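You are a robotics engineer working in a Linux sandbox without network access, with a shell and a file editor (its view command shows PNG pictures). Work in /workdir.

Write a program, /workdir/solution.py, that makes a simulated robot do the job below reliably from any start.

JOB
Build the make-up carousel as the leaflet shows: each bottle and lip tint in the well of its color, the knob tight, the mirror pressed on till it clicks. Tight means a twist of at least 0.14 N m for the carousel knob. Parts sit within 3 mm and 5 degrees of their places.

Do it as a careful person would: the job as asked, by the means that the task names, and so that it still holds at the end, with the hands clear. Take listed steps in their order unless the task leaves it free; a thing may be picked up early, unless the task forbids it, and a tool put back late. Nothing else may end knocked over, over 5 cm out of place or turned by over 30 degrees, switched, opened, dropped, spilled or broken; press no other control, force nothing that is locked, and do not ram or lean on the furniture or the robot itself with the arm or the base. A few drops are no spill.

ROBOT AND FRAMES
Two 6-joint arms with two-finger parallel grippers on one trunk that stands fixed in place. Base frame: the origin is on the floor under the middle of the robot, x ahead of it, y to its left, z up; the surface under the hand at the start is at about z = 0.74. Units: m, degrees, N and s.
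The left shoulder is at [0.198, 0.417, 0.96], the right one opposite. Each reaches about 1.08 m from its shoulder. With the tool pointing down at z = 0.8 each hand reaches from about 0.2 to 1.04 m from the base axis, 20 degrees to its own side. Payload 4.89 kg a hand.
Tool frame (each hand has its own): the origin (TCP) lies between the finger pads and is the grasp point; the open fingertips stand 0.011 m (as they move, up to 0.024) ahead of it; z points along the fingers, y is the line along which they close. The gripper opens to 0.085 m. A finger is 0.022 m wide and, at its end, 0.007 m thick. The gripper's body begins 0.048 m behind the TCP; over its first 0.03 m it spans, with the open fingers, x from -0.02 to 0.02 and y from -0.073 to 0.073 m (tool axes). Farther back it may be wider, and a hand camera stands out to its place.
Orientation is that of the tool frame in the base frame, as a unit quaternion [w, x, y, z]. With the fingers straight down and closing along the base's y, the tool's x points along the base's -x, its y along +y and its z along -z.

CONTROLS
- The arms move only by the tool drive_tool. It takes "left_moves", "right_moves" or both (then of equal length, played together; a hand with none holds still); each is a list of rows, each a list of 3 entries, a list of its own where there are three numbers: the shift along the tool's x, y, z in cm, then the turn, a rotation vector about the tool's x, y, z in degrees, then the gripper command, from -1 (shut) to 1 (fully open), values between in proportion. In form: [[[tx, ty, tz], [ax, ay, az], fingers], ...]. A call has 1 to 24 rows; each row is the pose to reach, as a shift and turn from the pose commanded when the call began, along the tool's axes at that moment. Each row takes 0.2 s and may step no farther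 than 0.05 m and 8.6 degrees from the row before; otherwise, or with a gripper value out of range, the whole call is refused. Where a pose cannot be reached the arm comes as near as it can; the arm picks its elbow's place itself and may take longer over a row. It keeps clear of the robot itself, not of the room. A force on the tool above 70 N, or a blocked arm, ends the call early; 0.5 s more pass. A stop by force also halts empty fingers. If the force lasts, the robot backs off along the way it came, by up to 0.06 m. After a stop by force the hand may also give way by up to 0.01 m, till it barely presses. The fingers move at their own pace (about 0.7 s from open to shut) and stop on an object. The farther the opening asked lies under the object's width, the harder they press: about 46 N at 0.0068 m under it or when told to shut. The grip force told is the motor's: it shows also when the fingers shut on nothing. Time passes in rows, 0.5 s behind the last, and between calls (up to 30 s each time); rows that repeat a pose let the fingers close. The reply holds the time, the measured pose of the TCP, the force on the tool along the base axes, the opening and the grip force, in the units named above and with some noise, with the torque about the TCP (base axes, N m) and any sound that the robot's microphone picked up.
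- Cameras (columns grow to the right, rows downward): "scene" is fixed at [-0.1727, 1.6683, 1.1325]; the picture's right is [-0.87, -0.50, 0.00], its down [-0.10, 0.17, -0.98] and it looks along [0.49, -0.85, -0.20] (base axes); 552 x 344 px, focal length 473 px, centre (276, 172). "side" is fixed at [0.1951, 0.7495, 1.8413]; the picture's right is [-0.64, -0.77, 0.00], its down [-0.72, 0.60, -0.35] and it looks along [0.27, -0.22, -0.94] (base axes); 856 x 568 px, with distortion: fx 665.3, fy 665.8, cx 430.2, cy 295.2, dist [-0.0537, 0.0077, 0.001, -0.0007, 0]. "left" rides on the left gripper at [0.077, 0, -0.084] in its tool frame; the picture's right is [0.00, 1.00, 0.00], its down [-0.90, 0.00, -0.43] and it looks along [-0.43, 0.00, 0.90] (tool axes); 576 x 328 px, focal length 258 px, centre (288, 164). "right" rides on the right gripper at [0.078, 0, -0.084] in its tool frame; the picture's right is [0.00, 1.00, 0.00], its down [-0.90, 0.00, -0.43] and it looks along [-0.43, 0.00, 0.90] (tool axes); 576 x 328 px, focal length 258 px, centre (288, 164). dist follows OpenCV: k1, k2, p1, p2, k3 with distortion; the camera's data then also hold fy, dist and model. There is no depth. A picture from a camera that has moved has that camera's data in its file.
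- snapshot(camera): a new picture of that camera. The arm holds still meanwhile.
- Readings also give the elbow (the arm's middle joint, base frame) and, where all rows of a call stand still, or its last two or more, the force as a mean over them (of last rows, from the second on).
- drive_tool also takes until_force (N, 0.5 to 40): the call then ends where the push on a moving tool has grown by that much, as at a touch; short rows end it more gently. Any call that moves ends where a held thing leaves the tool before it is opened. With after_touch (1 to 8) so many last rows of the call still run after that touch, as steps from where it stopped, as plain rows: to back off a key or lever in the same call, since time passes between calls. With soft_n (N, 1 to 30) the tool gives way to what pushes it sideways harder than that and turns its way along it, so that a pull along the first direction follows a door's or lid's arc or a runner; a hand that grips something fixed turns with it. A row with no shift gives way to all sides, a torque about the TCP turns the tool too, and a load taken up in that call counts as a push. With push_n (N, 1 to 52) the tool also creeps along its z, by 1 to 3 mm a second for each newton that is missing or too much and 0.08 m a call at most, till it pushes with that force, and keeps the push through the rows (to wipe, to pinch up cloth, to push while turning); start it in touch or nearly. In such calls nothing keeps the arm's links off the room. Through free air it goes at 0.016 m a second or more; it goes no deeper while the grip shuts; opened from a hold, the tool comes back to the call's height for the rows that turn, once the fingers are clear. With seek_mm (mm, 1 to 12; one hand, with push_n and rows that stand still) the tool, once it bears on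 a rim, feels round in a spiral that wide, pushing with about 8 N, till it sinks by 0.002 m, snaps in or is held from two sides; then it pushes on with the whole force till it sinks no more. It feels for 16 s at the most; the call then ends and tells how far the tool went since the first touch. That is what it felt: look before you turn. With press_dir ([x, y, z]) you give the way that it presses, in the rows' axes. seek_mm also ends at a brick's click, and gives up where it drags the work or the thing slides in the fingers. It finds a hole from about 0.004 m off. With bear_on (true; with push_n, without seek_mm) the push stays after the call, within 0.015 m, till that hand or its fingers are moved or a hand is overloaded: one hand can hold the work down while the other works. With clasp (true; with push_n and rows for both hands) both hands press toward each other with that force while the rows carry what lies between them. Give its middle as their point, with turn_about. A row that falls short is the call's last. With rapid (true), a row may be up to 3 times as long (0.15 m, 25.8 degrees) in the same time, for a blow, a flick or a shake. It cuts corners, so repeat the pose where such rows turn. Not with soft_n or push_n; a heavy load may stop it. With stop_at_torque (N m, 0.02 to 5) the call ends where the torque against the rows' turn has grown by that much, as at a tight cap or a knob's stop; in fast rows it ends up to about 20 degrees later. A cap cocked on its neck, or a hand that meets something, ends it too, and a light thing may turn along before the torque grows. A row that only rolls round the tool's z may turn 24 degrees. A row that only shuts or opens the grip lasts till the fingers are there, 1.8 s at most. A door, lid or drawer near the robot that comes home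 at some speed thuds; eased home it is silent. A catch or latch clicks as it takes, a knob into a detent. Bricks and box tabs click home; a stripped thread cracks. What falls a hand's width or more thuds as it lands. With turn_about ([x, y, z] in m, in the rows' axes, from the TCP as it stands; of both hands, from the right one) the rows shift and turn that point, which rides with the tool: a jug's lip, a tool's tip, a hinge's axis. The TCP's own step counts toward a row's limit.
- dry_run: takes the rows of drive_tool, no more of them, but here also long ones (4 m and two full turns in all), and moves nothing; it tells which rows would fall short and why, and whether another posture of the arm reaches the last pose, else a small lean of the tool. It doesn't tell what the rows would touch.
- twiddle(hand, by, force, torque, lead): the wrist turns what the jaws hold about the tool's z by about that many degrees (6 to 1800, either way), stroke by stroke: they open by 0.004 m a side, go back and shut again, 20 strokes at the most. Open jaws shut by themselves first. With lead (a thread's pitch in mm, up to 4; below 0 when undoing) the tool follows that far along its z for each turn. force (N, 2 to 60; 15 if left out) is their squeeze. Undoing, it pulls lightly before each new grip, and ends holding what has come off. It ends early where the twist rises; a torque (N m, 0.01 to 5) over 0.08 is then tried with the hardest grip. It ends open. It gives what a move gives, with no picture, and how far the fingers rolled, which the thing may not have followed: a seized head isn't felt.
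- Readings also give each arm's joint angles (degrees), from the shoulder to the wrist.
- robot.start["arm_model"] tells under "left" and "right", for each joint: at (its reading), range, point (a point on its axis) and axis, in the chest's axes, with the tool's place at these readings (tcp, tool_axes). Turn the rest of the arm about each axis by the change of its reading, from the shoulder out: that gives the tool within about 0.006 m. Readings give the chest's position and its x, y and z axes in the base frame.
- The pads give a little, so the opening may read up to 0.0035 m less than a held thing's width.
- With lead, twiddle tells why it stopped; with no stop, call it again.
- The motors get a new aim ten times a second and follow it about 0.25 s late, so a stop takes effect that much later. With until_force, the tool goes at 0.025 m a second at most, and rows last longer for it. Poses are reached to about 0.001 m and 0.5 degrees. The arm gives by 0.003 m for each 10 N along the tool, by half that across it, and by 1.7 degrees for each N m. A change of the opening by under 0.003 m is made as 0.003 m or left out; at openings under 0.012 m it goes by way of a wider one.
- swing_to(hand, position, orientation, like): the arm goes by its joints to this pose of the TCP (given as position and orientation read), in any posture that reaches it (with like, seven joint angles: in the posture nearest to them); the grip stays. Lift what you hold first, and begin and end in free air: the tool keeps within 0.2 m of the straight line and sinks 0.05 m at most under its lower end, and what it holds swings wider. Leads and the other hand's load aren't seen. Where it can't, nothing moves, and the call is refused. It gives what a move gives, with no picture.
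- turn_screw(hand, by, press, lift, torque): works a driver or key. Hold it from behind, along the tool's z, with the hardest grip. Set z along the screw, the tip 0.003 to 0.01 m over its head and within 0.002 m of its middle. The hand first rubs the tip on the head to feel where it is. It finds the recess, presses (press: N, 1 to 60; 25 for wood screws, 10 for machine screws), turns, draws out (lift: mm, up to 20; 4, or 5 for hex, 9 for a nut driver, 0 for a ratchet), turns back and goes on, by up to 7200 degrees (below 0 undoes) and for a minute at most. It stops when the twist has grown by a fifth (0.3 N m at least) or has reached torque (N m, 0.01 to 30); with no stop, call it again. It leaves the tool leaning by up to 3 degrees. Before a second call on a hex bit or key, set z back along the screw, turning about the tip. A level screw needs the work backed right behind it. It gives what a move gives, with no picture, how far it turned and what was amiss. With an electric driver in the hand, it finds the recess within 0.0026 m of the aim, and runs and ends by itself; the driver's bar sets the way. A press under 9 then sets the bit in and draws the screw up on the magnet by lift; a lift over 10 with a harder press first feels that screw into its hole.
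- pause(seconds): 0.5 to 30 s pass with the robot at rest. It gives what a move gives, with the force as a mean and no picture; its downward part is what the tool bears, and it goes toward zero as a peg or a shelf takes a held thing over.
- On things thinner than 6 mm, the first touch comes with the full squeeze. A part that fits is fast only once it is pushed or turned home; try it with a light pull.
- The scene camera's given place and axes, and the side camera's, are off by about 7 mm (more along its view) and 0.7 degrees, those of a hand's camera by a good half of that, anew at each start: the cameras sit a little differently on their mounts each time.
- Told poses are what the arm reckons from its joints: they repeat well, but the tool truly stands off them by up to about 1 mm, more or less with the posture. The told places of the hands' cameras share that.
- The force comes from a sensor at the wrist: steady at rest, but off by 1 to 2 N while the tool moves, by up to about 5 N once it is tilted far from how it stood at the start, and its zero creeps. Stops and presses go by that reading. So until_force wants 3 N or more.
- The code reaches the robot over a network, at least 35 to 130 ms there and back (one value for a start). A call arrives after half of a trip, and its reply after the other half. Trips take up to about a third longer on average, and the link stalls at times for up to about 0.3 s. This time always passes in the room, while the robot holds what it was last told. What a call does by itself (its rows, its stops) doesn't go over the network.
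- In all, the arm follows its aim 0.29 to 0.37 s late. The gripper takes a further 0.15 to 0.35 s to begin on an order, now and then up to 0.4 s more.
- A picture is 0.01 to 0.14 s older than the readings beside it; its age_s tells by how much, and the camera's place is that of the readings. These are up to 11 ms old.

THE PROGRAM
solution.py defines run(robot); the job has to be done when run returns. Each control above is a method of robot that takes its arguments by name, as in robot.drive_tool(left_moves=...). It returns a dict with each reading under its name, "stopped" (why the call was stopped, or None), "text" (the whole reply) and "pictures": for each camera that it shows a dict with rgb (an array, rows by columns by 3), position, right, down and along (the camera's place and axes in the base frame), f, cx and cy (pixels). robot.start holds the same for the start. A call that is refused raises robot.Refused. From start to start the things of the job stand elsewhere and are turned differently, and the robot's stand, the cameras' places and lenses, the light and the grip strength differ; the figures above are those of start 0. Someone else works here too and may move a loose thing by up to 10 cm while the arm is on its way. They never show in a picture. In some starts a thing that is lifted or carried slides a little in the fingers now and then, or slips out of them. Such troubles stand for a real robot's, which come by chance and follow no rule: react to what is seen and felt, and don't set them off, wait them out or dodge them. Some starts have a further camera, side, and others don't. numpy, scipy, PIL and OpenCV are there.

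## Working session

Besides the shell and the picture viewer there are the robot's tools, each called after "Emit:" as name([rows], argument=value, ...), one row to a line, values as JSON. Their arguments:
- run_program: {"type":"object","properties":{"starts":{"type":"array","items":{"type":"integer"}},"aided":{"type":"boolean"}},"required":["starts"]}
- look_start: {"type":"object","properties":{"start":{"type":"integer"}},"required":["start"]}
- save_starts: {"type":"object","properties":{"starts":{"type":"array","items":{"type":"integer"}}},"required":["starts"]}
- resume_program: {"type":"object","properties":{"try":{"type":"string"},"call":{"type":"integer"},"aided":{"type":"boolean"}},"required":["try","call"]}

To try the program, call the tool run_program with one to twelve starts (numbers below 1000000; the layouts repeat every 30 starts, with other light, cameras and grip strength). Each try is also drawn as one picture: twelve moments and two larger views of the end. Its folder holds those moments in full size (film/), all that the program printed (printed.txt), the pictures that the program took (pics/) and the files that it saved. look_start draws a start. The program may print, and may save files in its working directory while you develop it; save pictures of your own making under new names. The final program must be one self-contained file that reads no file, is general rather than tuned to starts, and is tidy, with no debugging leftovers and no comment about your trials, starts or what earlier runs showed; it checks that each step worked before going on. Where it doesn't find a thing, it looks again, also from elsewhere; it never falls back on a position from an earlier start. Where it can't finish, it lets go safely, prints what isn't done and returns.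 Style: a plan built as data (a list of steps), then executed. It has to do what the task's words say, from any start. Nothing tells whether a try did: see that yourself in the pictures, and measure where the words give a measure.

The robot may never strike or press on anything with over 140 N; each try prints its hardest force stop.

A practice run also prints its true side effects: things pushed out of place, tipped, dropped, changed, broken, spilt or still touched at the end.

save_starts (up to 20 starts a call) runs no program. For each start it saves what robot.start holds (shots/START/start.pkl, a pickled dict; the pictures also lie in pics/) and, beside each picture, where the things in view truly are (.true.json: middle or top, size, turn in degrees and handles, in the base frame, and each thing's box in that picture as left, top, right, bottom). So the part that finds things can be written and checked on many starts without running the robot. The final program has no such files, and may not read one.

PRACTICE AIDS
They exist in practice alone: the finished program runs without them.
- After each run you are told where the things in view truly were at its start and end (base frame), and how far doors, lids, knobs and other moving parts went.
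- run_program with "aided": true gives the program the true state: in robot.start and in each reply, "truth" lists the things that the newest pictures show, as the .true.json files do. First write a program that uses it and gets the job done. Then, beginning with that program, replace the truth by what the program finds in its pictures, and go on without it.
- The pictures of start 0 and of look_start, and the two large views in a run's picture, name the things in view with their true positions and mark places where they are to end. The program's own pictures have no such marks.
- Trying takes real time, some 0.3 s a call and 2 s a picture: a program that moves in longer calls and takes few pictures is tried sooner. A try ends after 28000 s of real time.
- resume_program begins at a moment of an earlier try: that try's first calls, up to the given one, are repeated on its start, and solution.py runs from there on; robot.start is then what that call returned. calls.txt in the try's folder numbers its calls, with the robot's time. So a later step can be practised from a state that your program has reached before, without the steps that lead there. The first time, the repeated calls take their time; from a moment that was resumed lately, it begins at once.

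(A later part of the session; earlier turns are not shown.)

```bash
cd /workdir; cat src/g_hand.py src/f_scene.py src/l_plan.py
```

```text
# ---------------------------------------------------------------------------
# Moving a hand
# ---------------------------------------------------------------------------

ROW_SHIFT, ROW_TURN, ROW_ROLL, MAX_ROWS = 0.04, 8.0, 23.5, 22
ROLL_LIMIT = 165.0
TRANSIT_HEIGHT = 0.076
SEATED = 1.5 * MM
FIRM_PUSH = 40.0
# Steps aside for a second look: how far, and how much higher.
SIDE_STEPS = [(0.04, 0.0), (0.04, 0.025), (0.025, 0.0), (0.05, 0.05), (0.09, 0.025), (0.14, 0.025)]


class Setback(Exception):
    """An attempt that went wrong; the step may be tried again."""


class Failure(Exception):
    """A step that cannot be done."""


def straight(start, goal, step=ROW_SHIFT):
    distance, angle = start.gap(goal)
    count = max(1, int(np.ceil(max(distance / step, angle / ROW_TURN))))
    return [start.blend(goal, (k + 1) / count) for k in range(count)]


def through(poses, step=ROW_SHIFT):
    """Rows along straight lines from the first pose through all the others."""
    return [row for a, b in itertools.pairwise(poses) if max(a.gap(b)) > 1e-6
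            for row in straight(a, b, step)] or [poses[-1]]


class Hand:
    def __init__(self, robot, side, scene):
        self.robot, self.side, self.scene = robot, side, scene
        self.arm = Kinematics(robot.start, side)
        self.partner = None
        self.asked = FULL_OPENING
        self.load, self.grip = None, None
        self.clicks, self.shunned = 0, []
        self.read(robot.start)
        self.camera = Camera(robot.start["pictures"][side], self.pose)
        outward = -self.arm.sense
        self.rest = Pose(self.arm.base + toward(42 * outward) * 0.44 + UP * 0.15, tool_axes(55 * outward))

    def read(self, reply):
        w, x, y, z = reply[f"{self.side}_orientation"]
        self.pose = Pose(reply[f"{self.side}_position"], Rotation.from_quat([x, y, z, w]).as_matrix())
        self.opening = reply[f"{self.side}_width"]
        self.roll_left = ROLL_LIMIT + self.arm.sense * -reply[f"{self.side}_joint angles"][-1]
        self.force = np.array(reply[f"{self.side}_contact_force"])
        self.twist = reply[f"{self.side}_ft_torque"][2]
        self.clicks += "click" in reply["text"]
        if self.load:
            self.load.pose = self.pose @ self.grip
        return reply

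    @property
    def is_empty(self):
        return self.opening < 1.5 * MM

    def rows(self, path):
        jaws = float(np.clip(2 * self.asked / FULL_OPENING - 1, -1, 1))
        rows, last = [], np.zeros(3)
        for step in (self.pose.inverse @ pose for pose in path):
            rotation = turn_of(step.R)
            last = min(rotation, rotation - 360 * unit(rotation), key=lambda each: np.linalg.norm(each - last))
            rows.append([(step.p * 100).tolist(), last.tolist(), jaws])
        return {f"{self.side}_moves": rows}

    def play(self, rows, **options):
        try:
            reply = self.read(self.robot.drive_tool(**self.rows(rows), **options))
        except self.robot.Refused as refusal:
            raise Setback(f"a move was refused: {refusal}") from refusal
        if self.load and self.is_empty:
            raise Setback(f"the {self.load.kind} has slipped out of the fingers")
        return reply

    def drive(self, path, **options):
        """Plays the poses as rows and returns the last reply, which tells of any stop."""
        for first in range(0, len(path), MAX_ROWS):
            rows = path[first:first + MAX_ROWS]
            rows = straight(self.pose, rows[0], 0.048)[:-1] + rows
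            reply = self.play(rows, **options)
            if reply["stopped"]:
                break
        return reply

    def follow(self, path):
        """Plays a path through free air."""
        reply = self.drive(path + path[-1:])
        distance, angle = self.pose.gap(path[-1])
        if reply["stopped"] or distance > 0.006 or angle > 2.5:
            raise Setback(f"the {self.side} arm fell short: {reply['stopped'] or 'out of reach'}")

    def move(self, *goals, step=ROW_SHIFT):
        self.follow(through([self.pose, *goals], step))

    def lower(self, goal, force, step=5 * MM):
        """Goes down to the goal until something pushes back, and tells how far above it the hand is."""
        self.drive(straight(self.pose, goal, step), until_force=force)
        return self.pose.p[2] - goal.p[2]

    def press_down(self, goal):
        """Pushes a tight part down to the goal or as far as it will go, and eases off again."""
        start = self.force[2]
        for _ in range(14):
            way, force = self.pose.p[2] - goal.p[2] + 2 * MM, FIRM_PUSH - (self.force[2] - start)
            if way < 0.5 * MM or force < 3:
                break
            rows = straight(self.pose, self.pose.raised(-np.clip(way, 2 * MM, 0.04)), 2 * MM)
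            if self.drive(rows, until_force=min(force, 40.0))["stopped"]:
                return
        self.lower(self.pose.raised(-0.012), 6.0, 2 * MM)

    def jaws(self, opening):
        self.asked = opening
        return self.drive([self.pose])

    def roll(self, degrees, step, **options):
        """Turns the tool about its own axis, clockwise as seen from behind it, as far as one call goes."""
        count = max(1, int(np.ceil(abs(degrees) / step)))
        turns = (degrees * np.arange(1, count + 1) / count)[:MAX_ROWS]
        return self.play([self.pose @ Pose(R=turn(z=each)) for each in turns], **options)

    def regrip(self, opening):
        """Takes a new hold of a knob with the wrist rolled back, and tells the twist felt with open fingers."""
        held, back = self.pose, self.roll_left - 2 * ROLL_LIMIT
        self.jaws(opening)
        self.roll(back, ROW_ROLL)
        self.drive([held @ Pose(R=turn(z=back))] * 2)
        idle = self.twist
        self.jaws(0.0)
        return idle

    def look(self):
        picture = self.robot.snapshot(camera=self.side)["pictures"][self.side]
        return View(picture["rgb"], self.camera, self.pose, self.opening, self.load, self.grip)

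    def look_from_both_sides(self, subject):
        """Pictures of a thing from the left and the right of where the hand is, as far as there is room."""
        home, solids, views = self.pose, self.solids(), []
        obstacles = self.scene.obstacles([self.load], home.p)
        around = [other.placed for other in self.scene.besides(subject, self.load)]
        needed, way_back = min(0.008, clearance(solids, home, obstacles) - MM), []
        for side in (-90, 90):
            for shift, rise in SIDE_STEPS:
                way = [home.raised(rise), home.raised(rise).moved(toward(heading_of(home.R) + side) * shift)]
                sight = Sight(self.camera, way[1], self.opening, self.load, self.grip)
                if (self.can_take(way[1]) and outline(sight, subject, around, 6.0).share > 0.25
                        and all(clearance(solids, pose, obstacles) >= needed for pose in through(way, 0.01))):
                    self.move(*way_back, *way)
                    views.append(self.look())
                    way_back = way[:1] if rise else []
                    break
        if way_back:
            self.move(*way_back)
        return views

    def solids(self):
        """The gripper and its load in the tool frame."""
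        load = [(self.grip, self.load.shape.pieces)] if self.load else []
        return Solids((Pose(), gripper_pieces(self.opening)), *load)

    def effort(self, pose):
        """What a pose costs the arm: infinite out of reach, or too near the table, the leaflet or the other arm."""
        strain, roll, joints = self.arm.solve(pose)
        resting = np.array([self.partner.rest.p, self.partner.rest.p + UP * self.arm.TOOL])
        points = np.concatenate([joints, pose.p[..., None, :]], -2)
        free = ((strain < 1) & (joints[..., 2].min(-1) > self.scene.level + 0.08)
                & (self.scene.leaflet.query(joints, distance_upper_bound=0.1)[0].min(-1) > 0.08)
                & (np.linalg.norm(points[..., None, :] - resting, axis=-1).min((-1, -2)) > 0.24))
        return np.where(free, 20 * strain ** 2 + np.abs(roll) / 90, np.inf)

    def can_take(self, pose):
        return self.effort(pose) < np.inf

    def swing(self, start, goal):
        """Rows that swing the wrist round the arm's base and roll the tool within its range."""
        ends = []
        for pose in (start, goal):
            wrist = self.arm.wrist_centre(pose) - self.arm.base
            radius, swing, heading = np.hypot(wrist[0], wrist[1]), bearing_of(wrist), heading_of(pose.R)
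            middle = swing - self.arm.sense * np.degrees(np.arcsin(min(1, self.arm.OFFSET / radius)))
            ends.append([radius, swing, middle + wrap(heading - middle), pose.p[2]])
        ends = np.array(ends)
        tilts = [Pose(R=turn(z=-end[2]) @ pose.R) for end, pose in zip(ends, (start, goal))]
        poses = []
        for share in np.linspace(0, 1, 81):
            radius, swing, heading, height = ends[0] + (ends[1] - ends[0]) * share
            axes = turn(z=heading) @ tilts[0].blend(tilts[1], share).R
            point = self.arm.base + toward(swing) * radius + self.arm.TOOL * axes[:, 2]
            poses.append(Pose([point[0], point[1], height], axes))
        rows = [start]
        for pose, after in itertools.pairwise(poses):
            distance, angle = rows[-1].gap(after)
            if distance > ROW_SHIFT or angle > ROW_TURN:
                rows.append(pose)
        return rows[1:] + [goal]

    def within_reach(self, pose):
        """The pose, drawn in toward the base as far as the arm needs."""
        inward = -toward(bearing_of(self.arm.wrist_centre(pose) - self.arm.base))
        for pull in np.arange(0.0, 0.2, 0.01):
            if self.arm.solve(pose.moved(inward * pull))[0] < 1:
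                return pose.moved(inward * pull)
        return pose

    def route(self, goal):
        """The lowest free way to the goal: up, across and down. None if there is none."""
        margin = 0.024 if self.load else 0.012
        solids, obstacles, ends = self.solids(), self.scene.obstacles([self.load]), (self.pose, goal)
        room = [clearance(solids, end, obstacles, margin + MM) - MM for end in ends]
        floor = self.scene.level + (TRANSIT_HEIGHT if flat_distance(self.pose.p, goal.p) > 0.03 else 0.003)

        def is_free(pose):
            needed = min(margin, *(free + 0.3 * pose.gap(end)[0] for free, end in zip(room, ends)))
            return (self.can_take(pose) and solids.lowest(pose) > floor
                    and clearance(solids, pose, obstacles, margin) >= needed - 1e-6)

        for height in min(self.pose.p[2], goal.p[2]) + np.arange(0.0, 0.42, 0.02):
            a, b = (self.within_reach(end.raised(max(0.0, height - end.p[2]))) for end in ends)
            across = self.swing(a, b)
            fine = through([a, *across], 0.02)
            if all(map(is_free, [a, b] + fine[len(fine) // 2:] + fine[:len(fine) // 2])) and all(
                    clearance(solids, pose, obstacles) >= min(free, 0.004)
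                    for leg, free in zip(([self.pose, a], [b, goal]), room) for pose in through(leg, 0.015)):
                return through([self.pose, a, *across, goal])
        return None

    def reaches(self, path):
        """Asks the robot whether its own body is in the way."""
        picks = np.unique(np.linspace(0, len(path) - 1, 16).round().astype(int))
        try:
            reply = self.robot.dry_run(**self.rows([path[i] for i in picks]))
        except self.robot.Refused:
            return True
        return "fall short" not in reply["text"]

    def travel(self, goal, then=()):
        """Goes to the goal if there is a way, and one on from there through the further poses."""
        if goal is not self.rest:
            self.partner.park()
        path = self.route(goal)
        if path is None or not self.reaches(path + through([goal, *then])):
            return False
        self.follow(path)
        return True

    def park(self):
        if self.pose.gap(self.rest)[0] > 0.02 and not self.travel(self.rest):
            raise Setback(f"no way to park the {self.side} arm")

    def view(self, target, distance, heading, lean, spread=90):
        """A picture of the target, taken as nearly as can be from the direction asked, or None."""
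        solids, obstacles = self.solids(), self.scene.obstacles([self.load], target)
        options = sorted(itertools.product(range(-spread, spread + 1, 15), range(-30, 46, 5)),
                         key=lambda option: 0.3 * abs(option[0]) + abs(option[1] - lean))
        poses = (Pose(target, tool_axes(heading + side, tilt)) @ Pose(-(CAMERA_ON_TOOL @ (UP * (distance + back))))
                 for side, tilt in options for back in (0.0, 0.02, 0.06))
        free = (pose for pose in poses if self.can_take(pose) and clearance(solids, pose, obstacles) > 0.015
                and solids.lowest(pose) > self.scene.level + TRANSIT_HEIGHT)
        for pose in itertools.islice(free, 0, 70, 7):
            if self.travel(pose):
                return self.look()
        return None


# ---------------------------------------------------------------------------
# What the program knows of the table
# ---------------------------------------------------------------------------

LEAFLET_LENGTH, LEAFLET_LEAN = 0.32, 24.0


class Scene:
    def __init__(self):
        self.level = TABLE_LEVEL + TRAY_THICKNESS
        self.tray, self.tray_half = Pose(), np.zeros(2)
        self.tray_rim = np.zeros((0, 3))
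        self.leaflet = KDTree(np.zeros((0, 3)))
        self.things = []

    def set_tray(self, pose, half):
        self.tray, self.tray_half = pose, half
        corners = BOX_CORNERS[[0, 2, 6, 4, 0]] * [*half, 0]
        self.tray_rim = pose @ np.vstack([np.linspace(a, b, 160) for a, b in itertools.pairwise(corners)])

    def set_leaflet(self, left, right):
        """Covers the leaflet with points, given the ends of its lower edge."""
        back = np.cross(UP, unit(right - left))
        slope = np.cos(np.radians(LEAFLET_LEAN)) * UP + np.sin(np.radians(LEAFLET_LEAN)) * back
        edge = np.linspace(left, right, 45) - 0.006 * back
        self.leaflet = KDTree(np.vstack([edge + slope * rise for rise in np.arange(0, LEAFLET_LENGTH, 0.01)]))

    def past_tray_edge(self, points):
        """How far outside the tray's outline the points lie; below zero on the tray."""
        return (np.abs((self.tray.inverse @ points)[..., :2]) - self.tray_half).max(-1)

    def ground(self, points):
        return self.level - TRAY_THICKNESS * (self.past_tray_edge(points) > 0)

    def height_over_ground(self, points):
        return float((points[:, 2] - self.ground(points)).min())

    def on_ground(self, shape, pose):
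        return pose.raised(-self.height_over_ground(pose @ shape.cloud))

    def at_rest(self, pose):
        """How a part that is let go in this pose comes to stand: one that is tipped a little rights itself."""
        if 2 < pose.tilt < 45:
            return Pose([*pose.p[:2], self.level], turn_onto(pose.axis, UP) @ pose.R)
        return pose

    def is_above_ground(self, solids, pose):
        corners = pose @ solids.corners
        return (self.height_over_ground(corners) > 0.4 * MM
                and (corners[:, 2].min() > self.level or clearance(solids, pose, self.tray_rim, MM) > 0.4 * MM))

    def besides(self, *things):
        return [thing for thing in self.things if thing not in things]

    def loose(self, kind=None):
        return [thing for thing in self.things
                if thing.host is None and thing.kind in KIT and kind in (None, thing.kind)]

    def one(self, kind):
        return next(thing for thing in self.things if thing.kind == kind)

    def missing(self):
        kinds = list(KIT)
        for thing in self.things:
            if thing.kind in kinds:
                kinds.remove(thing.kind)
        return kinds

    def riders(self, host):
        """All that has been put on the host, and on that in turn."""
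        return [rider for thing in self.things if thing.host is host for rider in [thing, *self.riders(thing)]]

    def carousel(self):
        return [self.one("foot"), *self.riders(self.one("foot"))]

    def top_deck(self):
        """The highest large part of the carousel as far as it is built."""
        return max((part for part in self.carousel() if part.kind in LARGE_PARTS), key=lambda part: part.pose.p[2])

    def relocate(self, thing, pose):
        """Moves a part of the carousel with its riders; the rest of the carousel stays in line with it."""
        shift = (pose.p - thing.pose.p) * [1, 1, 0]
        for each in self.carousel():
            each.pose = each.pose.moved(shift)
        change = pose @ thing.pose.inverse
        for each in [thing, *self.riders(thing)]:
            each.pose = change @ each.pose

    def obstacles(self, without=(), near=None):
        points = np.vstack([self.leaflet.data] + [thing.pose @ thing.shape.cloud for thing in self.besides(*without)])
        return points if near is None else points[np.linalg.norm(points - near, axis=1) < 0.36]

    def free_spots(self, thing, centre, count):
        """Places on the tray with the most room for the thing, at an easy reach from an arm's base."""
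        spots = level_grid(self.tray, self.tray_half - thing.shape.radius - 0.015, 0.01).reshape(-1, 3)
        room = KDTree(self.obstacles([thing])[:, :2]).query(spots[:, :2])[0]
        room = np.minimum(room, np.linalg.norm(spots - self.one("foot").pose.p, axis=1) - SHAPES["large tier"].radius)
        merit = np.minimum(room, 0.13) - 0.2 * np.abs(np.linalg.norm((spots - centre)[:, :2], axis=1) - 0.58)
        merit[room < thing.shape.extent + 0.005] = -np.inf
        for _ in range(count):
            if merit.max() > -np.inf:
                spot = spots[merit.argmax()]
                merit[np.linalg.norm(spots - spot, axis=1) < 0.06] = -np.inf
                yield spot


def level_grid(frame, half, pitch):
    xs, ys = (np.arange(-h, h + pitch / 2, pitch) for h in half)
    return frame @ np.stack(np.meshgrid(xs, ys, 0.0), -1)[:, :, 0]


def clearance(solids, frame, obstacles, within=0.02):
    """The least distance from solids, given in a frame, to obstacle points."""
    local = frame.inverse @ obstacles
    extent = (np.abs(solids.R) @ solids.half[..., None])[..., 0] + within
    low, high = solids.p - extent, solids.p + extent
    local = local[((local > low.min(0)) & (local < high.max(0))).all(1)]
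    near = ((local > low[:, None]) & (local < high[:, None])).all(2).any(0)
    return float(solids.distance(local[near]).min(initial=within))


# ---------------------------------------------------------------------------
# The job, in the leaflet's order
# ---------------------------------------------------------------------------

POST_TOP = 160.5

PLAN = [
    Step("bearing", "foot", 20.0, POST_TOP),
    Step("large tier", "foot", 29.0, POST_TOP),
    *[Step("divider", "large tier", PLATE, 16.5, toward(yaw)[:2] * SLOT_RADIUS, yaw) for yaw in (0, 90, 180, 270)],
    *[Step(f"{colour} bottle", "large tier", PLATE, 16.0, WELLS[colour]) for colour in BOTTLES],
    Step("spacer", "foot", 62.5, POST_TOP),
    Step("small tier", "foot", 108.5, POST_TOP, like="large tier"),
    Step("washer", "foot", 146.5, POST_TOP, spare=6.5),
    Step("knob", "foot", 148.0, POST_TOP, finish="screw", bite=3.4),
    *[Step(f"{colour} tint", "small tier", PLATE, 16.0, WELLS[colour]) for colour in TINTS],
    Step("mirror", "knob", 19.5, 29.3, like="small tier", finish="press", bite=0.0),
]


def run(robot):
    builder, to_do = Builder(robot), list(PLAN)
    try:
        builder.lookout.survey()
        while to_do:
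            builder.perform(to_do[0])
            to_do.pop(0)
    except (Setback, Failure) as trouble:
        print(f"Stopping: {trouble}. Not done: {', '.join(step.kind for step in to_do)}.")
    builder.clear_hands()
```

```bash
cd /workdir; cat src/j_look.py src/c_gripper.py exp/dev.py
```

```text
# ---------------------------------------------------------------------------
# Looking over the table
# ---------------------------------------------------------------------------

FIXTURES = ["cup"] * 4 + ["peg"]
GONE, SEEN = 0.2, 0.4
NEAR_SPINS, ALL_SPINS = range(-12, 13, 2), range(0, 360, 3)

# Places ahead of the robot at which to look for the tray.
TABLE_LOOKS = [(0.55, 0.45), (0.55, 0.0), (0.5, 0.8), (0.55, -0.3), (0.85, 0.3)]
# Looks at the tray: where, in shares of its half sizes, from how far, and the tool's lean.
TRAY_LOOKS = ([(x, -0.12, 0.35, -20) for x in (0.82, 0.27, -0.27, -0.82)]
              + [(x, -0.38, 0.33, 0) for x in (-0.55, 0.0, 0.55, 1.0)])
BORDER_LOOKS = ([(x, 0.8, 0.3, -20) for x in (1.1, 0.55, 0.0, -0.55, -1.1)]
                + [(x, -1.0, 0.3, -25) for x in (-1.1, -0.55, 0.0, 0.55, 1.1)])
# Looks at one place: the change of heading, the tool's lean and the distance.
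CALIBRATION_LOOKS = [(0, -20, 0.32), (0, 25, 0.19), (70, 15, 0.2), (0, -20, 0.19), (-70, 15, 0.2), (-100, -10, 0.24)]
CLOSE_LOOKS = [(65, 10, 0.19), (0, -20, 0.19), (-65, 10, 0.19)]
AREA_LOOKS = [(70, -5, 0.3), (0, -20, 0.3), (-70, -5, 0.3)]


class Lookout:
    """Keeps the scene true to what the hands' cameras show."""

    def __init__(self, scene, hands):
        self.scene, self.hands = scene, hands
        self.last_seen = {}
        self.doubts = collections.Counter()
        self.carousel_in_doubt = False

    def looks_at(self, hand, target, looks):
        outward = bearing_of(target - hand.arm.base)
        views = [hand.view(target, distance, outward + side, lean) for side, lean, distance in looks]
        return [view for view in views if view]

    def looks_over_tray(self, hand, looks):
        tray, half = self.scene.tray, self.scene.tray_half
        views = [hand.view(tray @ np.array([x * half[0], y * half[1], 0.0]), distance, bearing_of(tray.R[:, 1]), lean)
                 for x, y, distance, lean in looks]
        return [view for view in views if view]

    def lay_out(self, views):
        """Puts the tray and the leaflet into the scene and tells whether the whole tray was seen."""
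        found = find_tray(views, self.scene.level)
        if found:
            self.scene.set_tray(*found[:2])
            self.scene.set_leaflet(*find_leaflet(self.scene, views))
        return bool(found) and found[2]

    def survey(self):
        scene, hand, wide = self.scene, self.hands[0], []
        for x, y in TABLE_LOOKS:
            wide += filter(None, [hand.view(np.array([x, y, scene.level]), 0.56, 0, -20)])
            if len(wide) > 1 and self.lay_out(wide):
                break
            if len(wide) == 2 and scene.tray_half.any():
                wide += self.looks_over_tray(hand, [(0.5, 0, 0.56, -20), (-0.5, 0, 0.56, -20)])
                if self.lay_out(wide):
                    break
        if not scene.tray_half.any():
            raise Setback("the tray is nowhere to be seen")
        views = self.looks_over_tray(hand, TRAY_LOOKS)
        scene.things = search(scene, views, LARGE_PARTS, [], least=0.2)
        if not scene.things:
            raise Setback("neither the foot nor a tier is on the tray")
        self.fit_mount(scene.things, views, search=8)
        views += self.calibration_views(hand)
        self.fit_mount(scene.things, views, search=14)
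        self.lay_out(wide + views)
        for kinds in (["divider"] * 4, None, FIXTURES):
            scene.things += search(scene, views, kinds or scene.missing(), scene.things)
        self.fit_mount([thing for thing in scene.loose() if not thing.shape.shiny], views)
        hand.camera.calibrated = True
        if scene.missing():
            self.sweep(hand, BORDER_LOOKS, views)

    def calibration_views(self, hand):
        large = [thing for thing in self.scene.things if thing.kind in LARGE_PARTS]
        target = min(large, key=lambda thing: abs(flat_distance(thing.pose.p, hand.arm.base) - 0.6))
        return self.looks_at(hand, target.pose.p + UP * 0.012, CALIBRATION_LOOKS)

    def fit_mount(self, things, views, search=0):
        """Fits the things and the way the camera sits on the hand together."""
        ties = [Tie(thing.pose, (8, 8, 1), (0.1, 0.1, 8)) for thing in things]
        fit(things, ties, views, self.scene.besides(*things), search, mount_tie=Tie(Pose(), [4] * 3, [0.5] * 3))

    def calibrate(self, hand):
        if not hand.camera.calibrated:
            views = self.calibration_views(hand)
            poses = [(thing, thing.pose) for thing in self.scene.things]
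            self.fit_mount([thing for thing in self.scene.things if thing.kind in LARGE_PARTS], views, search=14)
            self.fit_mount([thing for thing in self.scene.things if thing.kind in KIT and not thing.shape.shiny], views)
            for thing, pose in poses:
                thing.pose = pose
            hand.camera.calibrated = True

    def sweep(self, hand, looks, earlier=()):
        views = [*earlier, *self.looks_over_tray(hand, looks)]
        self.audit(views)
        self.scene.things += search(self.scene, views, self.scene.missing(), self.scene.things)

    def nearest_hand(self, point):
        """The hand that sees best there; one with a calibrated camera if it is near enough."""
        return min(self.hands, key=lambda hand: max(flat_distance(point, hand.arm.base), 0.6)
                   + 0.45 * (not hand.camera.calibrated))

    def lose(self, thing, place=None):
        self.scene.things.remove(thing)
        self.last_seen[thing.kind] = thing.middle if place is None else place

    def audit(self, views, spared=None):
        """Strikes off the loose parts that the views show to be gone, and tells which."""
        gone = []
        for thing in self.scene.loose():
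            if thing is not spared and thing.kind != "foot" and self.doubts[thing.kind] < 2:
                others = self.scene.besides(thing)
                showing = [view for view in views
                           if outline(view, thing, [other.placed for other in others], 6.0).share > 0.6]
                if showing and shifted(thing, showing, others, shift_grid(3, 1.5, [0])).score < GONE:
                    self.doubts[thing.kind] += 1
                    self.lose(thing)
                    gone.append(thing)
        return gone

    def look_around(self, place):
        """Brings all that lies round a place up to date."""
        place = np.append(place[:2], self.scene.level)
        hand = self.nearest_hand(place)
        self.calibrate(hand)
        views = self.looks_at(hand, place, AREA_LOOKS)
        self.audit(views)
        self.scene.things += search(self.scene, views, self.scene.missing(), self.scene.things, (place, (0.16, 0.16)))

    def find(self, kind):
        """Looks for lost parts where they were last seen, and for this kind also over the tray and all round it."""
        scene = self.scene
        if self.carousel_in_doubt:
            self.find_carousel()
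        while self.last_seen:
            lost, place = self.last_seen.popitem()
            if lost in scene.missing():
                self.look_around(place)
        for looks in (TRAY_LOOKS, BORDER_LOOKS):
            if not scene.loose(kind):
                self.sweep(self.hands[0], looks)
        if not scene.loose(kind):
            raise Setback(f"the {kind} is nowhere to be seen")

    def inspect(self, thing):
        """Finds out from close by just how a thing lies."""
        hand = self.nearest_hand(thing.middle)
        self.calibrate(hand)
        views = self.looks_at(hand, thing.middle, CLOSE_LOOKS)
        others = self.scene.besides(thing)
        best = best_of(thing.kind, [thing.pose], views, others)
        if best.score < SURE:
            rivals = search(self.scene, views, [thing.kind], others, (thing.middle, (0.03, 0.03)), SEEN)
            best = max([best, *rivals[:1]], key=by_score)
        self.accept(thing, best)

    def confirm(self, thing, views):
        """Corrects a resting thing's place by fresh views."""
        self.accept(thing, best_of(thing.kind, [thing.pose], views, self.scene.besides(thing)))

    def accept(self, thing, seen):
        if seen.score < SEEN:
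            self.lose(thing)
            raise Setback(f"the {thing.kind} is no longer where it was")
        thing.pose, thing.score = seen.pose, seen.score

    def find_on_seat(self, hand, thing, left_at):
        """A part as pictures show it after it was let go: from here, and in doubt from close by."""
        others = self.scene.besides(thing)
        seen = best_of(thing.kind, [thing.pose], [hand.look(), *hand.look_from_both_sides(thing)], others)
        print("seated", thing.kind, round(seen.score, 2), mm(seen.pose.p - thing.pose.p), mm(seen.pose.p - self.scene.one("foot").pose.p)[2])
        if seen.score < FOUND or thing.pose.gap(seen.pose)[0] > SEATED:
            views = self.looks_at(hand, (thing.middle + left_at @ thing.shape.middle) / 2, CLOSE_LOOKS)
            seen = best_of(thing.kind, [thing.pose, Pose(left_at.p, thing.pose.R)], views, others)
            print("seated2", thing.kind, round(seen.score, 2), mm(seen.pose.p - thing.pose.p), mm(seen.pose.p - self.scene.one("foot").pose.p)[2])
        return seen

    def find_off_seat(self, thing, seen, was_felt_home):
        """Looks for a part that does not show on its seat; one that was felt there and is nowhere else counts as seated."""
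        if seen.score > SEEN:
            thing.host, thing.pose = None, seen.pose
        else:
            self.lose(thing)
            self.look_around(self.last_seen.pop(thing.kind))
            if was_felt_home and thing.kind in self.scene.missing():
                self.scene.things.append(thing)
                return
        raise Setback(f"the {thing.kind} is not on its seat")

    def doubt_carousel(self):
        """Has the carousel looked for before the next attempt, unless it has twice turned out to be in its place."""
        self.carousel_in_doubt = self.doubts["foot"] < 2
        return self.carousel_in_doubt

    def find_carousel(self):
        scene, deck = self.scene, self.scene.top_deck()
        hand = self.nearest_hand(deck.pose.p)
        views, others = self.looks_at(hand, deck.pose.p, AREA_LOOKS), scene.besides(*scene.carousel())
        turned = [Thing(deck.kind, deck.pose @ Pose(R=turn(z=spin))) for spin in range(0, int(deck.shape.symmetry) or 1, 10)]
        seen = max((shifted(each, views, others, shift_grid(120, 4, [0])) for each in turned), key=by_score)
        seen = best_of(deck.kind, [seen.pose], views, others)
        self.doubts["foot"] += deck.pose.gap(seen.pose)[0] < 0.01
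        if seen.score < SEEN:
            raise Setback("the carousel is nowhere to be seen")
        scene.relocate(deck, seen.pose)
        self.carousel_in_doubt = False

    def follow_host(self, host, views, load):
        """Corrects the place of a part of the carousel, and with it that of the others."""
        others = self.scene.besides(host, load)
        seen = best_spin(host, views[-2:], others, NEAR_SPINS)
        if seen.score < SURE:
            seen = best_spin(seen, views[-1:], others, ALL_SPINS)
        upright = Pose(seen.pose.p, turn_onto(seen.pose.axis, UP) @ seen.pose.R)
        fit([seen], [Tie(upright, (2, 2, 0.5), (0.05, 0.05, 10))], views, others, search=6)
        seen.score = agreement(seen, views, others)[0]
        if seen.score > SEEN:
            self.scene.relocate(host, seen.pose)
        return seen.score

    def follow_load(self, hand, view):
        """Corrects the load's place in the fingers: as they have centred it, or as it has swung."""
        load, others = hand.load, self.scene.besides(hand.load)
        pads = Pose(hand.pose.p, turn(z=heading_of(hand.pose.R)))
        firm, loose = ((0.1, 1, 0.2), (0.1, 0.1, 2)), ((1, 1, 0.2), (1, 5, 2))
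        held, trials = best_spin(load, [view], others, NEAR_SPINS).pose, []
        for freedom, doubt in ((firm, 1.0), (loose, 1.3)):
            seen = Thing(load.kind, held)
            fit([seen], [Tie(held, *freedom, pads)], [view], others, search=3 if freedom is firm else 10)
            seen.score = agreement(seen, [view], others)[0]
            trials.append((seen.score / doubt, seen))
        seen = max(trials, key=lambda trial: trial[0])[1]
        hand.grip, load.pose = hand.pose.inverse @ seen.pose, seen.pose
        return seen.score


# ---------------------------------------------------------------------------
# The gripper's shape and the arm's kinematics
# ---------------------------------------------------------------------------

FULL_OPENING = 0.085
CAMERA_ON_TOOL = Pose([0.077, 0.0, -0.084],
                      np.array([[0, 1, 0], unit([-0.903, 0, -0.43]), unit([-0.43, 0, 0.903])]).T)


def tool_axes(heading, lean=0.0):
    """Fingers down, the camera looking toward heading; lean tips the fingers that way too."""
    return turn(z=heading) @ np.diag([-1.0, 1.0, -1.0]) @ turn(y=-lean)


def heading_of(axes):
    return bearing_of(axes[:, 1]) - 90.0


def tip_reach(opening):
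    """How far the fingertips stand ahead of the TCP."""
    return float(np.sqrt(0.057 ** 2 - (opening / 2 - 0.0055) ** 2)) - 0.033


def link(start, end, width, thickness):
    """A bar between two points (y, z) of the plane in which the fingers move."""
    along = np.subtract(end, start)
    frame = Pose(np.array([0, *start]) * MM, turn(x=-np.degrees(np.arctan2(*along))))
    return box((-width / 2, width / 2), (-thickness / 2, thickness / 2),
               (-3, np.linalg.norm(along) + 3), frame=frame)


def finger_pads(opening):
    face, tip = opening / 2 / MM, tip_reach(opening) / MM
    return [box((-11, 11), (side * face, side * (face + 7)), (tip - 37.5, tip))
            for side in (-1, 1)]


def gripper_pieces(opening):
    face, tip = opening / 2 / MM, tip_reach(opening) / MM
    elbow = 56 + 0.25 * face, -63 - 0.55 * face
    pieces = finger_pads(opening) + [
        box((-19, 19), (-30, 30), (-100, -48)),
        box((-14, 14), (-62, 62), (-100, -62)),
        cylinder(39, -290, -99),
        box((-54, -30), (-17, 17), (-122, -83)),
        box((-14, 14), (-14, 14), (-29, -2), frame=CAMERA_ON_TOOL),
        box((35, 75), (-7, 7), (-125, -101))]
    for side in (-1, 1):
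        pieces += [
            box((-10, 10), (side * (face + 7), side * (face + 14)), (tip - 45, tip - 7)),
            box((-15, 15), (side * (face + 2), side * (face + 31)), (tip - 55, tip - 40)),
            link((side * elbow[0], elbow[1]), (side * (face + 25), tip - 47), 30, 14),
            link((side * 13.5, -78), (side * (face + 8), tip - 45), 38, 12)]
    return pieces


class Kinematics:
    """Closed-form inverse kinematics of one arm, with its elbow up and its wrist outward."""
    UPPER_ARM, FOREARM, OFFSET, WRIST, TOOL = 0.425, 0.392, 0.134, 0.1, 0.242
    NEAREST = 0.29
    ELBOW_RANGE, YAW_RANGE, PITCH_RANGE, ROLL_RANGE = (14.0, 156.0), (25.0, 155.0), 260.0, 168.0

    def __init__(self, start, side):
        model = start["arm_model"][side]
        self.base = np.add(model["point"][0], start["chest position"])
        self.sense = model["axis"][0][2]

    def wrist_centre(self, pose):
        return pose.p - self.TOOL * pose.axis

    def solve(self, pose):
        """How near a pose lies to the arm's limits (0 at ease, 1 and more beyond them), the roll of the
        wrist there in degrees, and the places of the wrist's three joints."""
        wrist = self.wrist_centre(pose) - self.base
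        radius = np.hypot(wrist[..., 0], wrist[..., 1])
        swing = np.arctan2(wrist[..., 1], wrist[..., 0]) - self.sense * np.arcsin(np.minimum(self.OFFSET / radius, 1))
        out = np.stack([np.cos(swing), np.sin(swing), 0 * swing], -1)
        left = np.cross(UP, out)
        hinge = unit(np.cross(pose.axis, left))
        reach = wrist - self.WRIST * hinge
        x, z = dot(reach, out), reach[..., 2]
        elbow = np.arccos(np.clip((x * x + z * z - self.UPPER_ARM ** 2 - self.FOREARM ** 2)
                                  / (2 * self.UPPER_ARM * self.FOREARM), -1, 1))
        lift = np.arctan2(x, z) - np.arctan2(self.FOREARM * np.sin(elbow),
                                             self.UPPER_ARM + self.FOREARM * np.cos(elbow))
        elbow, pitch, yaw, roll = np.degrees([
            elbow, lift + elbow - np.arctan2(-hinge[..., 2], dot(hinge, out)),
            np.arccos(np.clip(self.sense * dot(pose.axis, left), -1, 1)),
            self.sense * np.arctan2(dot(pose.R[..., 1], hinge), -dot(pose.R[..., 0], hinge))])
        spare = np.min([(elbow - self.ELBOW_RANGE[0]) / 25, (self.ELBOW_RANGE[1] - elbow) / 8,
                        (yaw - self.YAW_RANGE[0]) / 20, (self.YAW_RANGE[1] - yaw) / 20, (self.PITCH_RANGE - pitch) / 5,
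                        (self.ROLL_RANGE - np.abs(roll)) / 25, (radius - self.NEAREST) / 0.04], 0)
        joints = self.base + np.stack([reach - self.sense * self.OFFSET * left, reach, wrist], -2)
        return np.maximum(1 - spare, 0.0), roll, joints


# ======================= dev harness (not part of the solution) =======================
import pickle, json, os, time, traceback, glob, sys
DEV = json.load(open('/workdir/dev.json'))
WALL = {}; LOGF = None; T0 = time.time()
def say(*a):
    builtins.print(*a, file=LOGF, flush=True)
import builtins
print = lambda *a: say('  >', *a)
def mm(v, n=1): return np.round(np.asarray(v, float) * 1000, n).tolist()
class Spy:
    def __init__(s, robot, n=0):
        s.r, s.n, s.start, s.Refused, s.truth, s.t = robot, n, robot.start, robot.Refused, None, 0
    def __getattr__(s, name):
        f = getattr(s.r, name)
        def g(**k):
            s.n += 1
            t0 = time.time(); rep = f(**k); WALL[name] = WALL.get(name, 0) + time.time() - t0
            s.t = rep.get('time_s', s.t)
            if rep.get('truth'): s.truth = rep['truth']
            opts = {a: b for a, b in k.items() if 'moves' not in a and a != 'press_dir'}
            side = 'right' if 'right_moves' in k or k.get('hand') == 'right' else 'left'
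            if name not in ('snapshot', 'dry_run') and (opts or rep.get('stopped') or abs(rep[side + '_contact_force'][2]) > 9 or 'sound' in rep['text']):
                txt = [l for l in rep['text'].split('\n') if not l.startswith(('left_', 'right_', 'chest', 'time_s', 'truth')) and 'joints allow' not in l]
                say('    #%d %s %s z=%.1f F=%s w=%.1f | %s' % (s.n, name[:5], opts, rep[side + '_position'][2] * 1e3, rep[side + '_contact_force'], rep[side + '_width'] * 1e3, ' '.join(txt).replace('the force on the tool changed by as much as was asked; the commanded pose now lies on the row\'s line, as far along as the tool got', 'TOUCH').replace(' (left hand)', '')[:DEV.get('text', 160)]))
            return rep
        return g
def plain(P): return None if P is None else (P.p, P.R)
def state_of(b):
    T = b.scene.things; ix = lambda t: T.index(t) if t in T else None
    return dict(things=[(t.kind, plain(t.pose), t.score, ix(t.host)) for t in T], tray=(plain(b.scene.tray), b.scene.tray_half), leaflet=b.scene.leaflet.data,
                hands=[((plain(h.camera.given), plain(h.camera.error)), h.camera.tray_colour, h.camera.calibrated, h.asked, ix(h.load), plain(h.grip), plain(h.pose), h.opening) for h in b.hands], seen=b.lookout.last_seen)
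def restore(b, S):
    sc = b.scene; sc.things = [Thing(k, Pose(*p), s) for k, p, s, h in S['things']]
    for t, (k, p, s, h) in zip(sc.things, S['things']): t.host = None if h is None else sc.things[h]
    sc.set_tray(Pose(*S['tray'][0]), S['tray'][1]); sc.leaflet = KDTree(S['leaflet']); b.lookout.last_seen = S['seen']
    for h, (m, c, cal, asked, load, grip, pose, w) in zip(b.hands, S['hands']):
        h.camera.given, h.camera.error, h.camera.tray_colour, h.camera.calibrated, h.asked = Pose(*m[0]), Pose(*m[1]), c, cal, asked
        h.load, h.grip = None if load is None else sc.things[load], grip and Pose(*grip)
def traced(cls, name, after):
    f = getattr(cls, name)
    def g(self, *a, **k):
        fin = after(self, *a, **k)
        try: r = f(self, *a, **k)
        except Setback as e: say('  !', name, e); raise
        fin(r); return r
    setattr(cls, name, g)
def delta(frame, a, b): return '%s %s' % (mm(frame.R.T @ (b.p - a.p), 2), np.round(frame.R.T @ turn_of(b.R @ a.R.T), 1).tolist())
def t_accept(self, thing, seen):
    say('  seen', thing.kind, '%.2f' % seen.score, delta(B.cur.pose, thing.pose, seen.pose), 't%.0f' % seen.pose.tilt); return lambda r: 0
def t_host(self, host, views, *a, **k):
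    p = host.pose; return lambda r: say('  host', host.kind, np.round(r, 2), delta(B.cur.pose, p, host.pose))
def t_load(self, hand, *a, **k):
    g = hand.grip; return lambda r: say('  load p%d' % B.shots, np.round(r, 2), delta(Pose(), g, hand.grip), 'w%.1f' % (hand.opening * 1e3), true_error(hand.load))
NAMES = {'carousel foot': 'foot', 'turntable bearing': 'bearing', 'large carousel tier': 'large tier', 'carousel divider': 'divider', 'carousel spacer': 'spacer', 'small carousel tier': 'small tier'}
def kind_of(n): return NAMES.get(n) or n.split()[0] + (' bottle' if 'lacquer' in n else ' tint' if 'tint' in n else '')
def true_error(thing):
    T = B.robot.truth; T = T['things'] if isinstance(T, dict) else T or []
    T = [t for t in T if kind_of(t['name']) == thing.kind]
    if not T: return ''
    t = min(T, key=lambda t: np.linalg.norm(t['centre'] - thing.middle))
    return 'TRUE %s t%.0f/%.0f' % (mm(t['centre'] - thing.middle, 0), t['tilt'], thing.pose.tilt)
def t_take(self, thing, tr):
    g = tr.grasp; B.cur = tr.hand
    say('  take #%d' % B.robot.n, thing.kind, tr.hand.side, 'c%.0f lean %.0f world %.0f/%.0f tip %s gap %.0f' % (tr.cost, -np.degrees(np.arctan2(g.tool.R[2, 0], -g.tool.R[2, 2])), 180 - (tr.source @ g.tool).tilt, 180 - (tr.goal @ g.tool).tilt, mm(g.tool @ (UP * tip_reach(g.width)), 0), (tr.opening - g.width) * 500)); return lambda r: 0
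def t_look(self):
    def fin(v):
        B.cur = self; B.shots += 1
        pickle.dump(dict(state_of(B), side=self.side, call=B.robot.n, truth=B.robot.truth), open('st/%03d.pkl' % B.shots, 'wb')); say('  pic', B.shots) if DEV.get('pics') else 0
    return fin
def checkpoint(b, i):
    b.hands[0].read(b.robot.pause(seconds=0.5))
    pickle.dump(dict(state_of(b), call=b.robot.n), open('cp%02d.pkl' % i, 'wb'))
    say('CP %d call %d t=%.0f cpu=%.0f pic=%d' % (i, b.robot.n, b.robot.t, time.process_time(), b.shots), PLAN[i].kind if i < len(PLAN) else '')
def t_perform(self, step):
    i = [k for k, s in enumerate(PLAN) if s is step][0]
    if i > DEV.get('until', 99): raise KeyboardInterrupt
    if i != DEV.get('step'): checkpoint(self, i)
    return lambda r: 0
_run, _init = run, Builder.__init__
def b_init(self, robot):
    global B
    if DEV.get('resume'): robot.start = dict(robot.start, pictures=pickle.load(open('/workdir/runs/%s/start.pkl' % DEV['resume'], 'rb')))
    pickle.dump(robot.start['pictures'], open('start.pkl', 'wb'))
    _init(self, robot); B = self; self.cur, self.shots = self.hands[0], 0
    if DEV.get('resume'):
        S = pickle.load(open('/workdir/runs/%s/cp%02d.pkl' % (DEV['resume'], DEV['step']), 'rb')); restore(self, S); robot.n = S['call']
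        self.lookout.survey = lambda: None
    perform, done = self.perform, PLAN[:DEV.get('step', 0)] + [PLAN[i] for i in DEV.get('skip', [])]
    self.perform = lambda step: None if any(step is s for s in done) else perform(step)
Builder.__init__ = b_init
for c, n, f in ((Lookout, 'accept', t_accept), (Lookout, 'follow_host', t_host), (Lookout, 'follow_load', t_load), (Builder, 'take', t_take), (Hand, 'look', t_look), (Builder, 'perform', t_perform)):
    traced(c, n, f)
def run(robot):
    global LOGF
    LOGF = open('log.txt', 'w'); os.makedirs('st', exist_ok=True)
    try: _run(Spy(robot))
    except KeyboardInterrupt: pass
    except Exception: say(traceback.format_exc()[-400:] if not isinstance(sys.exception(), Setback) else ''); builtins.print('EXC', traceback.format_exc()[-60:])
    builtins.print(open('log.txt').read().count('CP '), 'CPs', [l.strip()[2:] for l in open('log.txt') if 'Trying' in l or 'Stopping' in l][-4:])
    say('END t=%.0f cpu=%.0f wall=%.0f' % (B.robot.t, time.process_time(), time.time() - T0), {k: round(v) for k, v in WALL.items()})
```

```bash
cd /workdir; cat src/i_grasp.py
```

```text
# ---------------------------------------------------------------------------
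# Choosing how to take a part so that it can also be put in its place
# ---------------------------------------------------------------------------

ALL_ROUND = range(0, 360, 15)
HOVER = 0.06
LEAST_ROOM, AMPLE_ROOM = 1.2 * MM, 8 * MM
# The gap beside each open finger, and what it costs.
GAPS = {6 * MM: 0.0, 3 * MM: 4.0}
SIGHT_LINE = Solids((Pose(CAMERA_ON_TOOL.p, turn_onto(UP, -CAMERA_ON_TOOL.p)), [cylinder(1, 0, 75)]))


@dataclass(frozen=True)
class Hold:
    """Where the pads may press on a part: the line of contact in its frame and its width there (mm)."""
    width: float
    start: tuple
    end: tuple
    headings: tuple = ALL_ROUND
    cost: float = 0.0


def band(width, low, high, headings=ALL_ROUND, cost=0.0):
    return Hold(width, (0, 0, low), (0, 0, high), headings, cost)


def across(width, half_thickness, level, cost=0.0):
    """A hold on two opposite edges of a plate."""
    return Hold(width, (0, -half_thickness, level), (0, half_thickness, level), (90, 270), cost)


HOLDS = {
    "bearing": [band(47.6, 0, 8.6)],
    "large tier": [band(25.2, 14, 33.6)],
    "divider": [band(4, 20, 50, (0, 180)), band(56, 15, 40, (90, 270), 35.0), across(56, 2, 36, 45.0)],
    "spacer": [band(25.4, 14, 45.9)],
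    "small tier": [band(25.6, 14, 37.7)],
    "washer": [band(25.6, -2, 1.5), band(25.6, 0.5, 4, cost=40.0)],
    "knob": [band(29.8, 0, 15.7)],
    "mirror": [across(2 * MIRROR_RADIUS, 2.5, MIRROR_CENTRE)],
    **{f"{colour} bottle": [band(15.7, 35, 61.3)] for colour in BOTTLES},
    **{f"{colour} tint": [band(18, 30, 65.4)] for colour in TINTS},
}


@dataclass(frozen=True, eq=False)
class Grasp:
    """A way to hold a part: the tool's pose in the part's frame."""
    tool: Pose
    width: float
    cost: float


@functools.cache
def grasps_of(hold):
    """The grasps of a hold at heading zero; the less of the pads bears, the more one costs."""
    line = np.linspace(hold.start, hold.end, 40) * MM
    length, tip = math.dist(hold.start, hold.end), tip_reach(hold.width * MM)
    anchors = np.linspace(hold.start, hold.end, int(length / 3.5) + 2) * MM
    back = Pose(R=turn(z=-hold.headings[0]))
    grasps = []
    slants = [(lean, bite) for lean in np.arange(-135, 136, 7.5)
              for bite in ((0, 1.2, 2.5) if length < 6 else (0,) if abs(lean) < 55 else (0, 5))]
    for (lean, bite), aside, anchor in itertools.product(slants, (0, -4.5, 4.5, -8.5, 8.5), anchors):
        tool = Pose(anchor, tool_axes(hold.headings[0], lean)) @ Pose([-aside * MM, 0, bite * MM - tip])
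        on_pad = tool.inverse @ line
        margin = np.minimum(11 * MM - np.abs(on_pad[:, 0]), tip - on_pad[:, 2])
        contact = length * np.clip(margin / (2 * MM), 0, 1).mean()
        if contact > 0.45 * min(length, 17.0):
            cost = hold.cost + 35 * max(0.0, 1 - contact / min(length, 24.0)) + 0.25 * abs(aside)
            grasps.append(Grasp(back @ tool, hold.width * MM, cost))
    return grasps


@functools.cache
def gripper_solids(opening):
    return Solids((Pose(), gripper_pieces(opening)))


@functools.cache
def gripper_core(opening):
    """Points well inside the gripper."""
    shrunk = [replace(piece, half=piece.half - 3 * MM) for piece in gripper_pieces(opening)]
    points = np.vstack([surface_points([piece], 0.015) for piece in shrunk])
    return points[points[:, 2] > -0.13]


def both_ways_up(thing):
    over = thing.pose.turned(thing.pose.R @ turn(x=180) @ thing.pose.R.T, thing.middle)
    return [thing.pose, over][:1 + thing.shape.flips]


@dataclass
class Landing:
    """A pose in which a part may be let go, the height of the way down to it, and what it costs:
    as it is, and turned about the part's axis."""
    pose: Pose
    rise: float
    cost: float = 0.0
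    spin_cost: float = 0.0


@dataclass
class Transfer:
    """How a part that stands at source gets to its goal, and how wide the fingers open at either end."""
    hand: Hand
    grasp: Grasp
    source: Pose
    goal: Pose
    opening: float
    release: float
    cost: float


class Access:
    """What it costs to come straight down to a part in one pose, for each grasp of a hold and each heading.

    The costs are rough at first; settle adds what the room round the gripper costs.
    """
    CELL, CELLS = 3 * MM, 160

    def __init__(self, planner, hold, part, rise, wanted):
        self.planner, self.hand, self.scene = planner, planner.hand, planner.hand.scene
        self.part, self.rise, self.width = part, rise, hold.width * MM
        self.cloud = part @ planner.thing.shape.cloud
        sunk = -self.scene.height_over_ground(self.cloud)
        self.sunk = sunk if sunk > -2 * MM else 0.0
        spins = Pose.stack([Pose(R=turn(z=heading)) for heading in hold.headings])
        self.tools = part @ spins @ Pose.stack([grasp.tool for grasp in grasps_of(hold)])[:, None]
        lean = np.degrees(np.arccos(np.clip(-self.tools.axis[..., 2], -1, 1)))
        self.costs = np.where((lean < 76) & wanted[:, None], 0.06 * lean + 0.002 * lean ** 2, np.inf)
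        self.openings = np.zeros(self.costs.shape)
        for cost_of in (self.arm_cost, self.ground_cost, self.skyline_cost):
            places = np.argwhere(np.isfinite(self.costs))
            for first in range(0, len(places), 500):
                some = tuple(places[first:first + 500].T)
                self.costs[some] += cost_of(self.tools[some])

    def arm_cost(self, tools):
        costs = np.maximum(self.hand.effort(tools), self.hand.effort(tools.raised(self.rise)))
        for shunned in self.hand.shunned:
            costs[(np.linalg.norm(tools.p - shunned.p, axis=1) < 0.03) & ((tools.R * shunned.R).sum((1, 2)) > 2.88)] = np.inf
        return costs

    def ground_cost(self, tools):
        corners = tools.raised(self.sunk) @ gripper_solids(self.width).corners
        return np.where((corners[..., 2] - self.scene.ground(corners)).min(1) > 0.4 * MM, 0.0, np.inf)

    def cells(self, points):
        index = np.round((points - self.part.p)[..., :2] / self.CELL).astype(int) + self.CELLS // 2
        return tuple(np.moveaxis(np.clip(index, 0, self.CELLS), -1, 0))

    def skyline(self):
        """The height of the highest thing over each place round the part."""
        points, heights = np.vstack([self.planner.obstacles, self.cloud]), np.zeros([self.CELLS + 1] * 2)
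        np.maximum.at(heights, self.cells(points), points[:, 2])
        return np.pad(heights[1:-1, 1:-1], 1)

    def skyline_cost(self, tools):
        core = tools @ gripper_core(self.width + 2 * min(GAPS))
        return np.where((core[..., 2] > self.skyline[self.cells(core)]).all(1), 0.0, np.inf)

    def settle(self, *index):
        """Makes one cost exact, and tells whether it was rough till now."""
        if self.openings[index]:
            return False
        tool, options = self.tools[index], [(np.inf, FULL_OPENING)]
        if self.scene.is_above_ground(gripper_solids(self.width), tool.raised(self.sunk)):
            for gap, cost in GAPS.items():
                opening = self.width + 2 * gap
                if cost < min(options)[0] and all(
                        clearance(gripper_solids(opening), tool.raised(height), self.cloud, 0.003) > 2 * MM
                        for height in (0.0, 0.01, 0.02)):
                    options.append((cost + self.planner.room_cost(tool, self.width, opening, self.rise), opening))
        cost, self.openings[index] = min(options)
        self.costs[index] += cost
        return True


class Planner:
    """Plans for one hand and one thing, as if the things in without were gone."""

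    def __init__(self, hand, thing, without=()):
        self.hand, self.thing, self.scene = hand, thing, hand.scene
        self.obstacles = self.scene.obstacles([thing, *without])
        self.strays = [other for other in self.scene.loose() if other not in (thing, *without) and other.kind != "foot"]

    def room_cost(self, tool, width, opening, rise):
        solids = gripper_solids(opening)
        hull = tool @ solids.corners
        low, high = hull.min(0) - AMPLE_ROOM, hull.max(0) + AMPLE_ROOM + UP * rise
        near = self.obstacles[((self.obstacles > low) & (self.obstacles < high)).all(1)]
        room = clearance(gripper_solids(width), tool, near, AMPLE_ROOM)
        for height in np.arange(0, min(rise, near[:, 2].max(initial=0.0) - low[2]), 0.008):
            if room >= LEAST_ROOM:
                room = min(room, clearance(solids, tool.raised(height), near, AMPLE_ROOM))
        if room < LEAST_ROOM:
            return np.inf
        return 20 * (1 - room / AMPLE_ROOM) ** 2 + 8 * (clearance(SIGHT_LINE, tool, near, 0.004) < 0.003)

    def is_clear(self, landing):
        """Whether no loose part stands where this one is to come down."""
        solids = Solids((Pose(), self.thing.shape.pieces))
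        return all(clearance(solids, landing.pose.raised(height), other.pose @ other.shape.cloud) > 2 * MM
                   for other in self.strays for height in np.arange(0, 0.05, 0.004)
                   if flat_distance(other.middle, landing.pose.p) < other.shape.extent + self.thing.shape.extent)

    def sources(self):
        return [(hold, Access(self, hold, pose, HOVER, np.ones(len(grasps_of(hold)), bool)))
                for hold in HOLDS[self.thing.kind] for pose in both_ways_up(self.thing)]

    def choices(self, landings, suits):
        """Each grasp that may serve at both ends, behind the least that it can cost."""
        for landing, (hold, start) in itertools.product(filter(self.is_clear, landings), self.sources):
            grasps = grasps_of(hold)
            wanted = np.isfinite(start.costs.min(1)) & [suits(grasp) for grasp in grasps]
            if wanted.any():
                end = Access(self, hold, landing.pose, landing.rise, wanted)
                spin_costs = np.where(np.eye(len(hold.headings)), 0.0, landing.spin_cost) + landing.cost
                for index in np.flatnonzero(np.isfinite(end.costs.min(1))):
                    extra = spin_costs + grasps[index].cost
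                    yield (start.costs[index, :, None] + end.costs[index] + extra).min(), index, hold, start, end, extra

    def transfer(self, landings, suits=lambda grasp: True):
        """The best way to take the thing and let it go at one of the landings, or None."""
        best, limit, checks = None, 1000.0, 0
        for least, index, hold, start, end, extra in sorted(self.choices(landings, suits), key=lambda choice: choice[0]):
            while least < limit and checks < (400 if best else 2000):
                costs = start.costs[index, :, None] + end.costs[index] + extra
                least, (first, last) = costs.min(), np.unravel_index(costs.argmin(), costs.shape)
                if least < limit and (start.settle(index, first) or end.settle(index, last)):
                    checks += 1
                elif least < limit:
                    grasp = replace(grasps_of(hold)[index], tool=start.part.inverse @ start.tools[index, first])
                    best = Transfer(self.hand, grasp, start.part, end.tools[index, last] @ grasp.tool.inverse,
                                    start.openings[index, first], end.openings[index, last], least)
                    limit = least - 1.0
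        return best

    def rests(self):
        """Poses in which the thing can be left on the tray, the most upright first, each with its landings."""
        shape = self.thing.shape
        spots = list(self.scene.free_spots(self.thing, self.hand.arm.base, 2))
        for stance, spot in itertools.product(shape.stances(), spots):
            if stance.tilt < 1:
                yaws = range(0, 180, 45) if shape.symmetry == 180 else [0]
                rights_itself = shape.height < 2.2 * shape.radius and not shape.symmetry
                tipped = [Pose(spot, turn(*toward(way) * 25)) for way in range(0, 360, 90) if rights_itself]
                yield ([Landing(Pose(spot, turn(z=yaw)), HOVER) for yaw in yaws]
                       + [Landing(self.scene.on_ground(shape, pose), HOVER, 25.0) for pose in tipped])
            elif stance.tilt > 80:
                for yaw in range(0, 360, 45):
                    yield [Landing(Pose(spot, turn(z=yaw)) @ stance, HOVER)]
```

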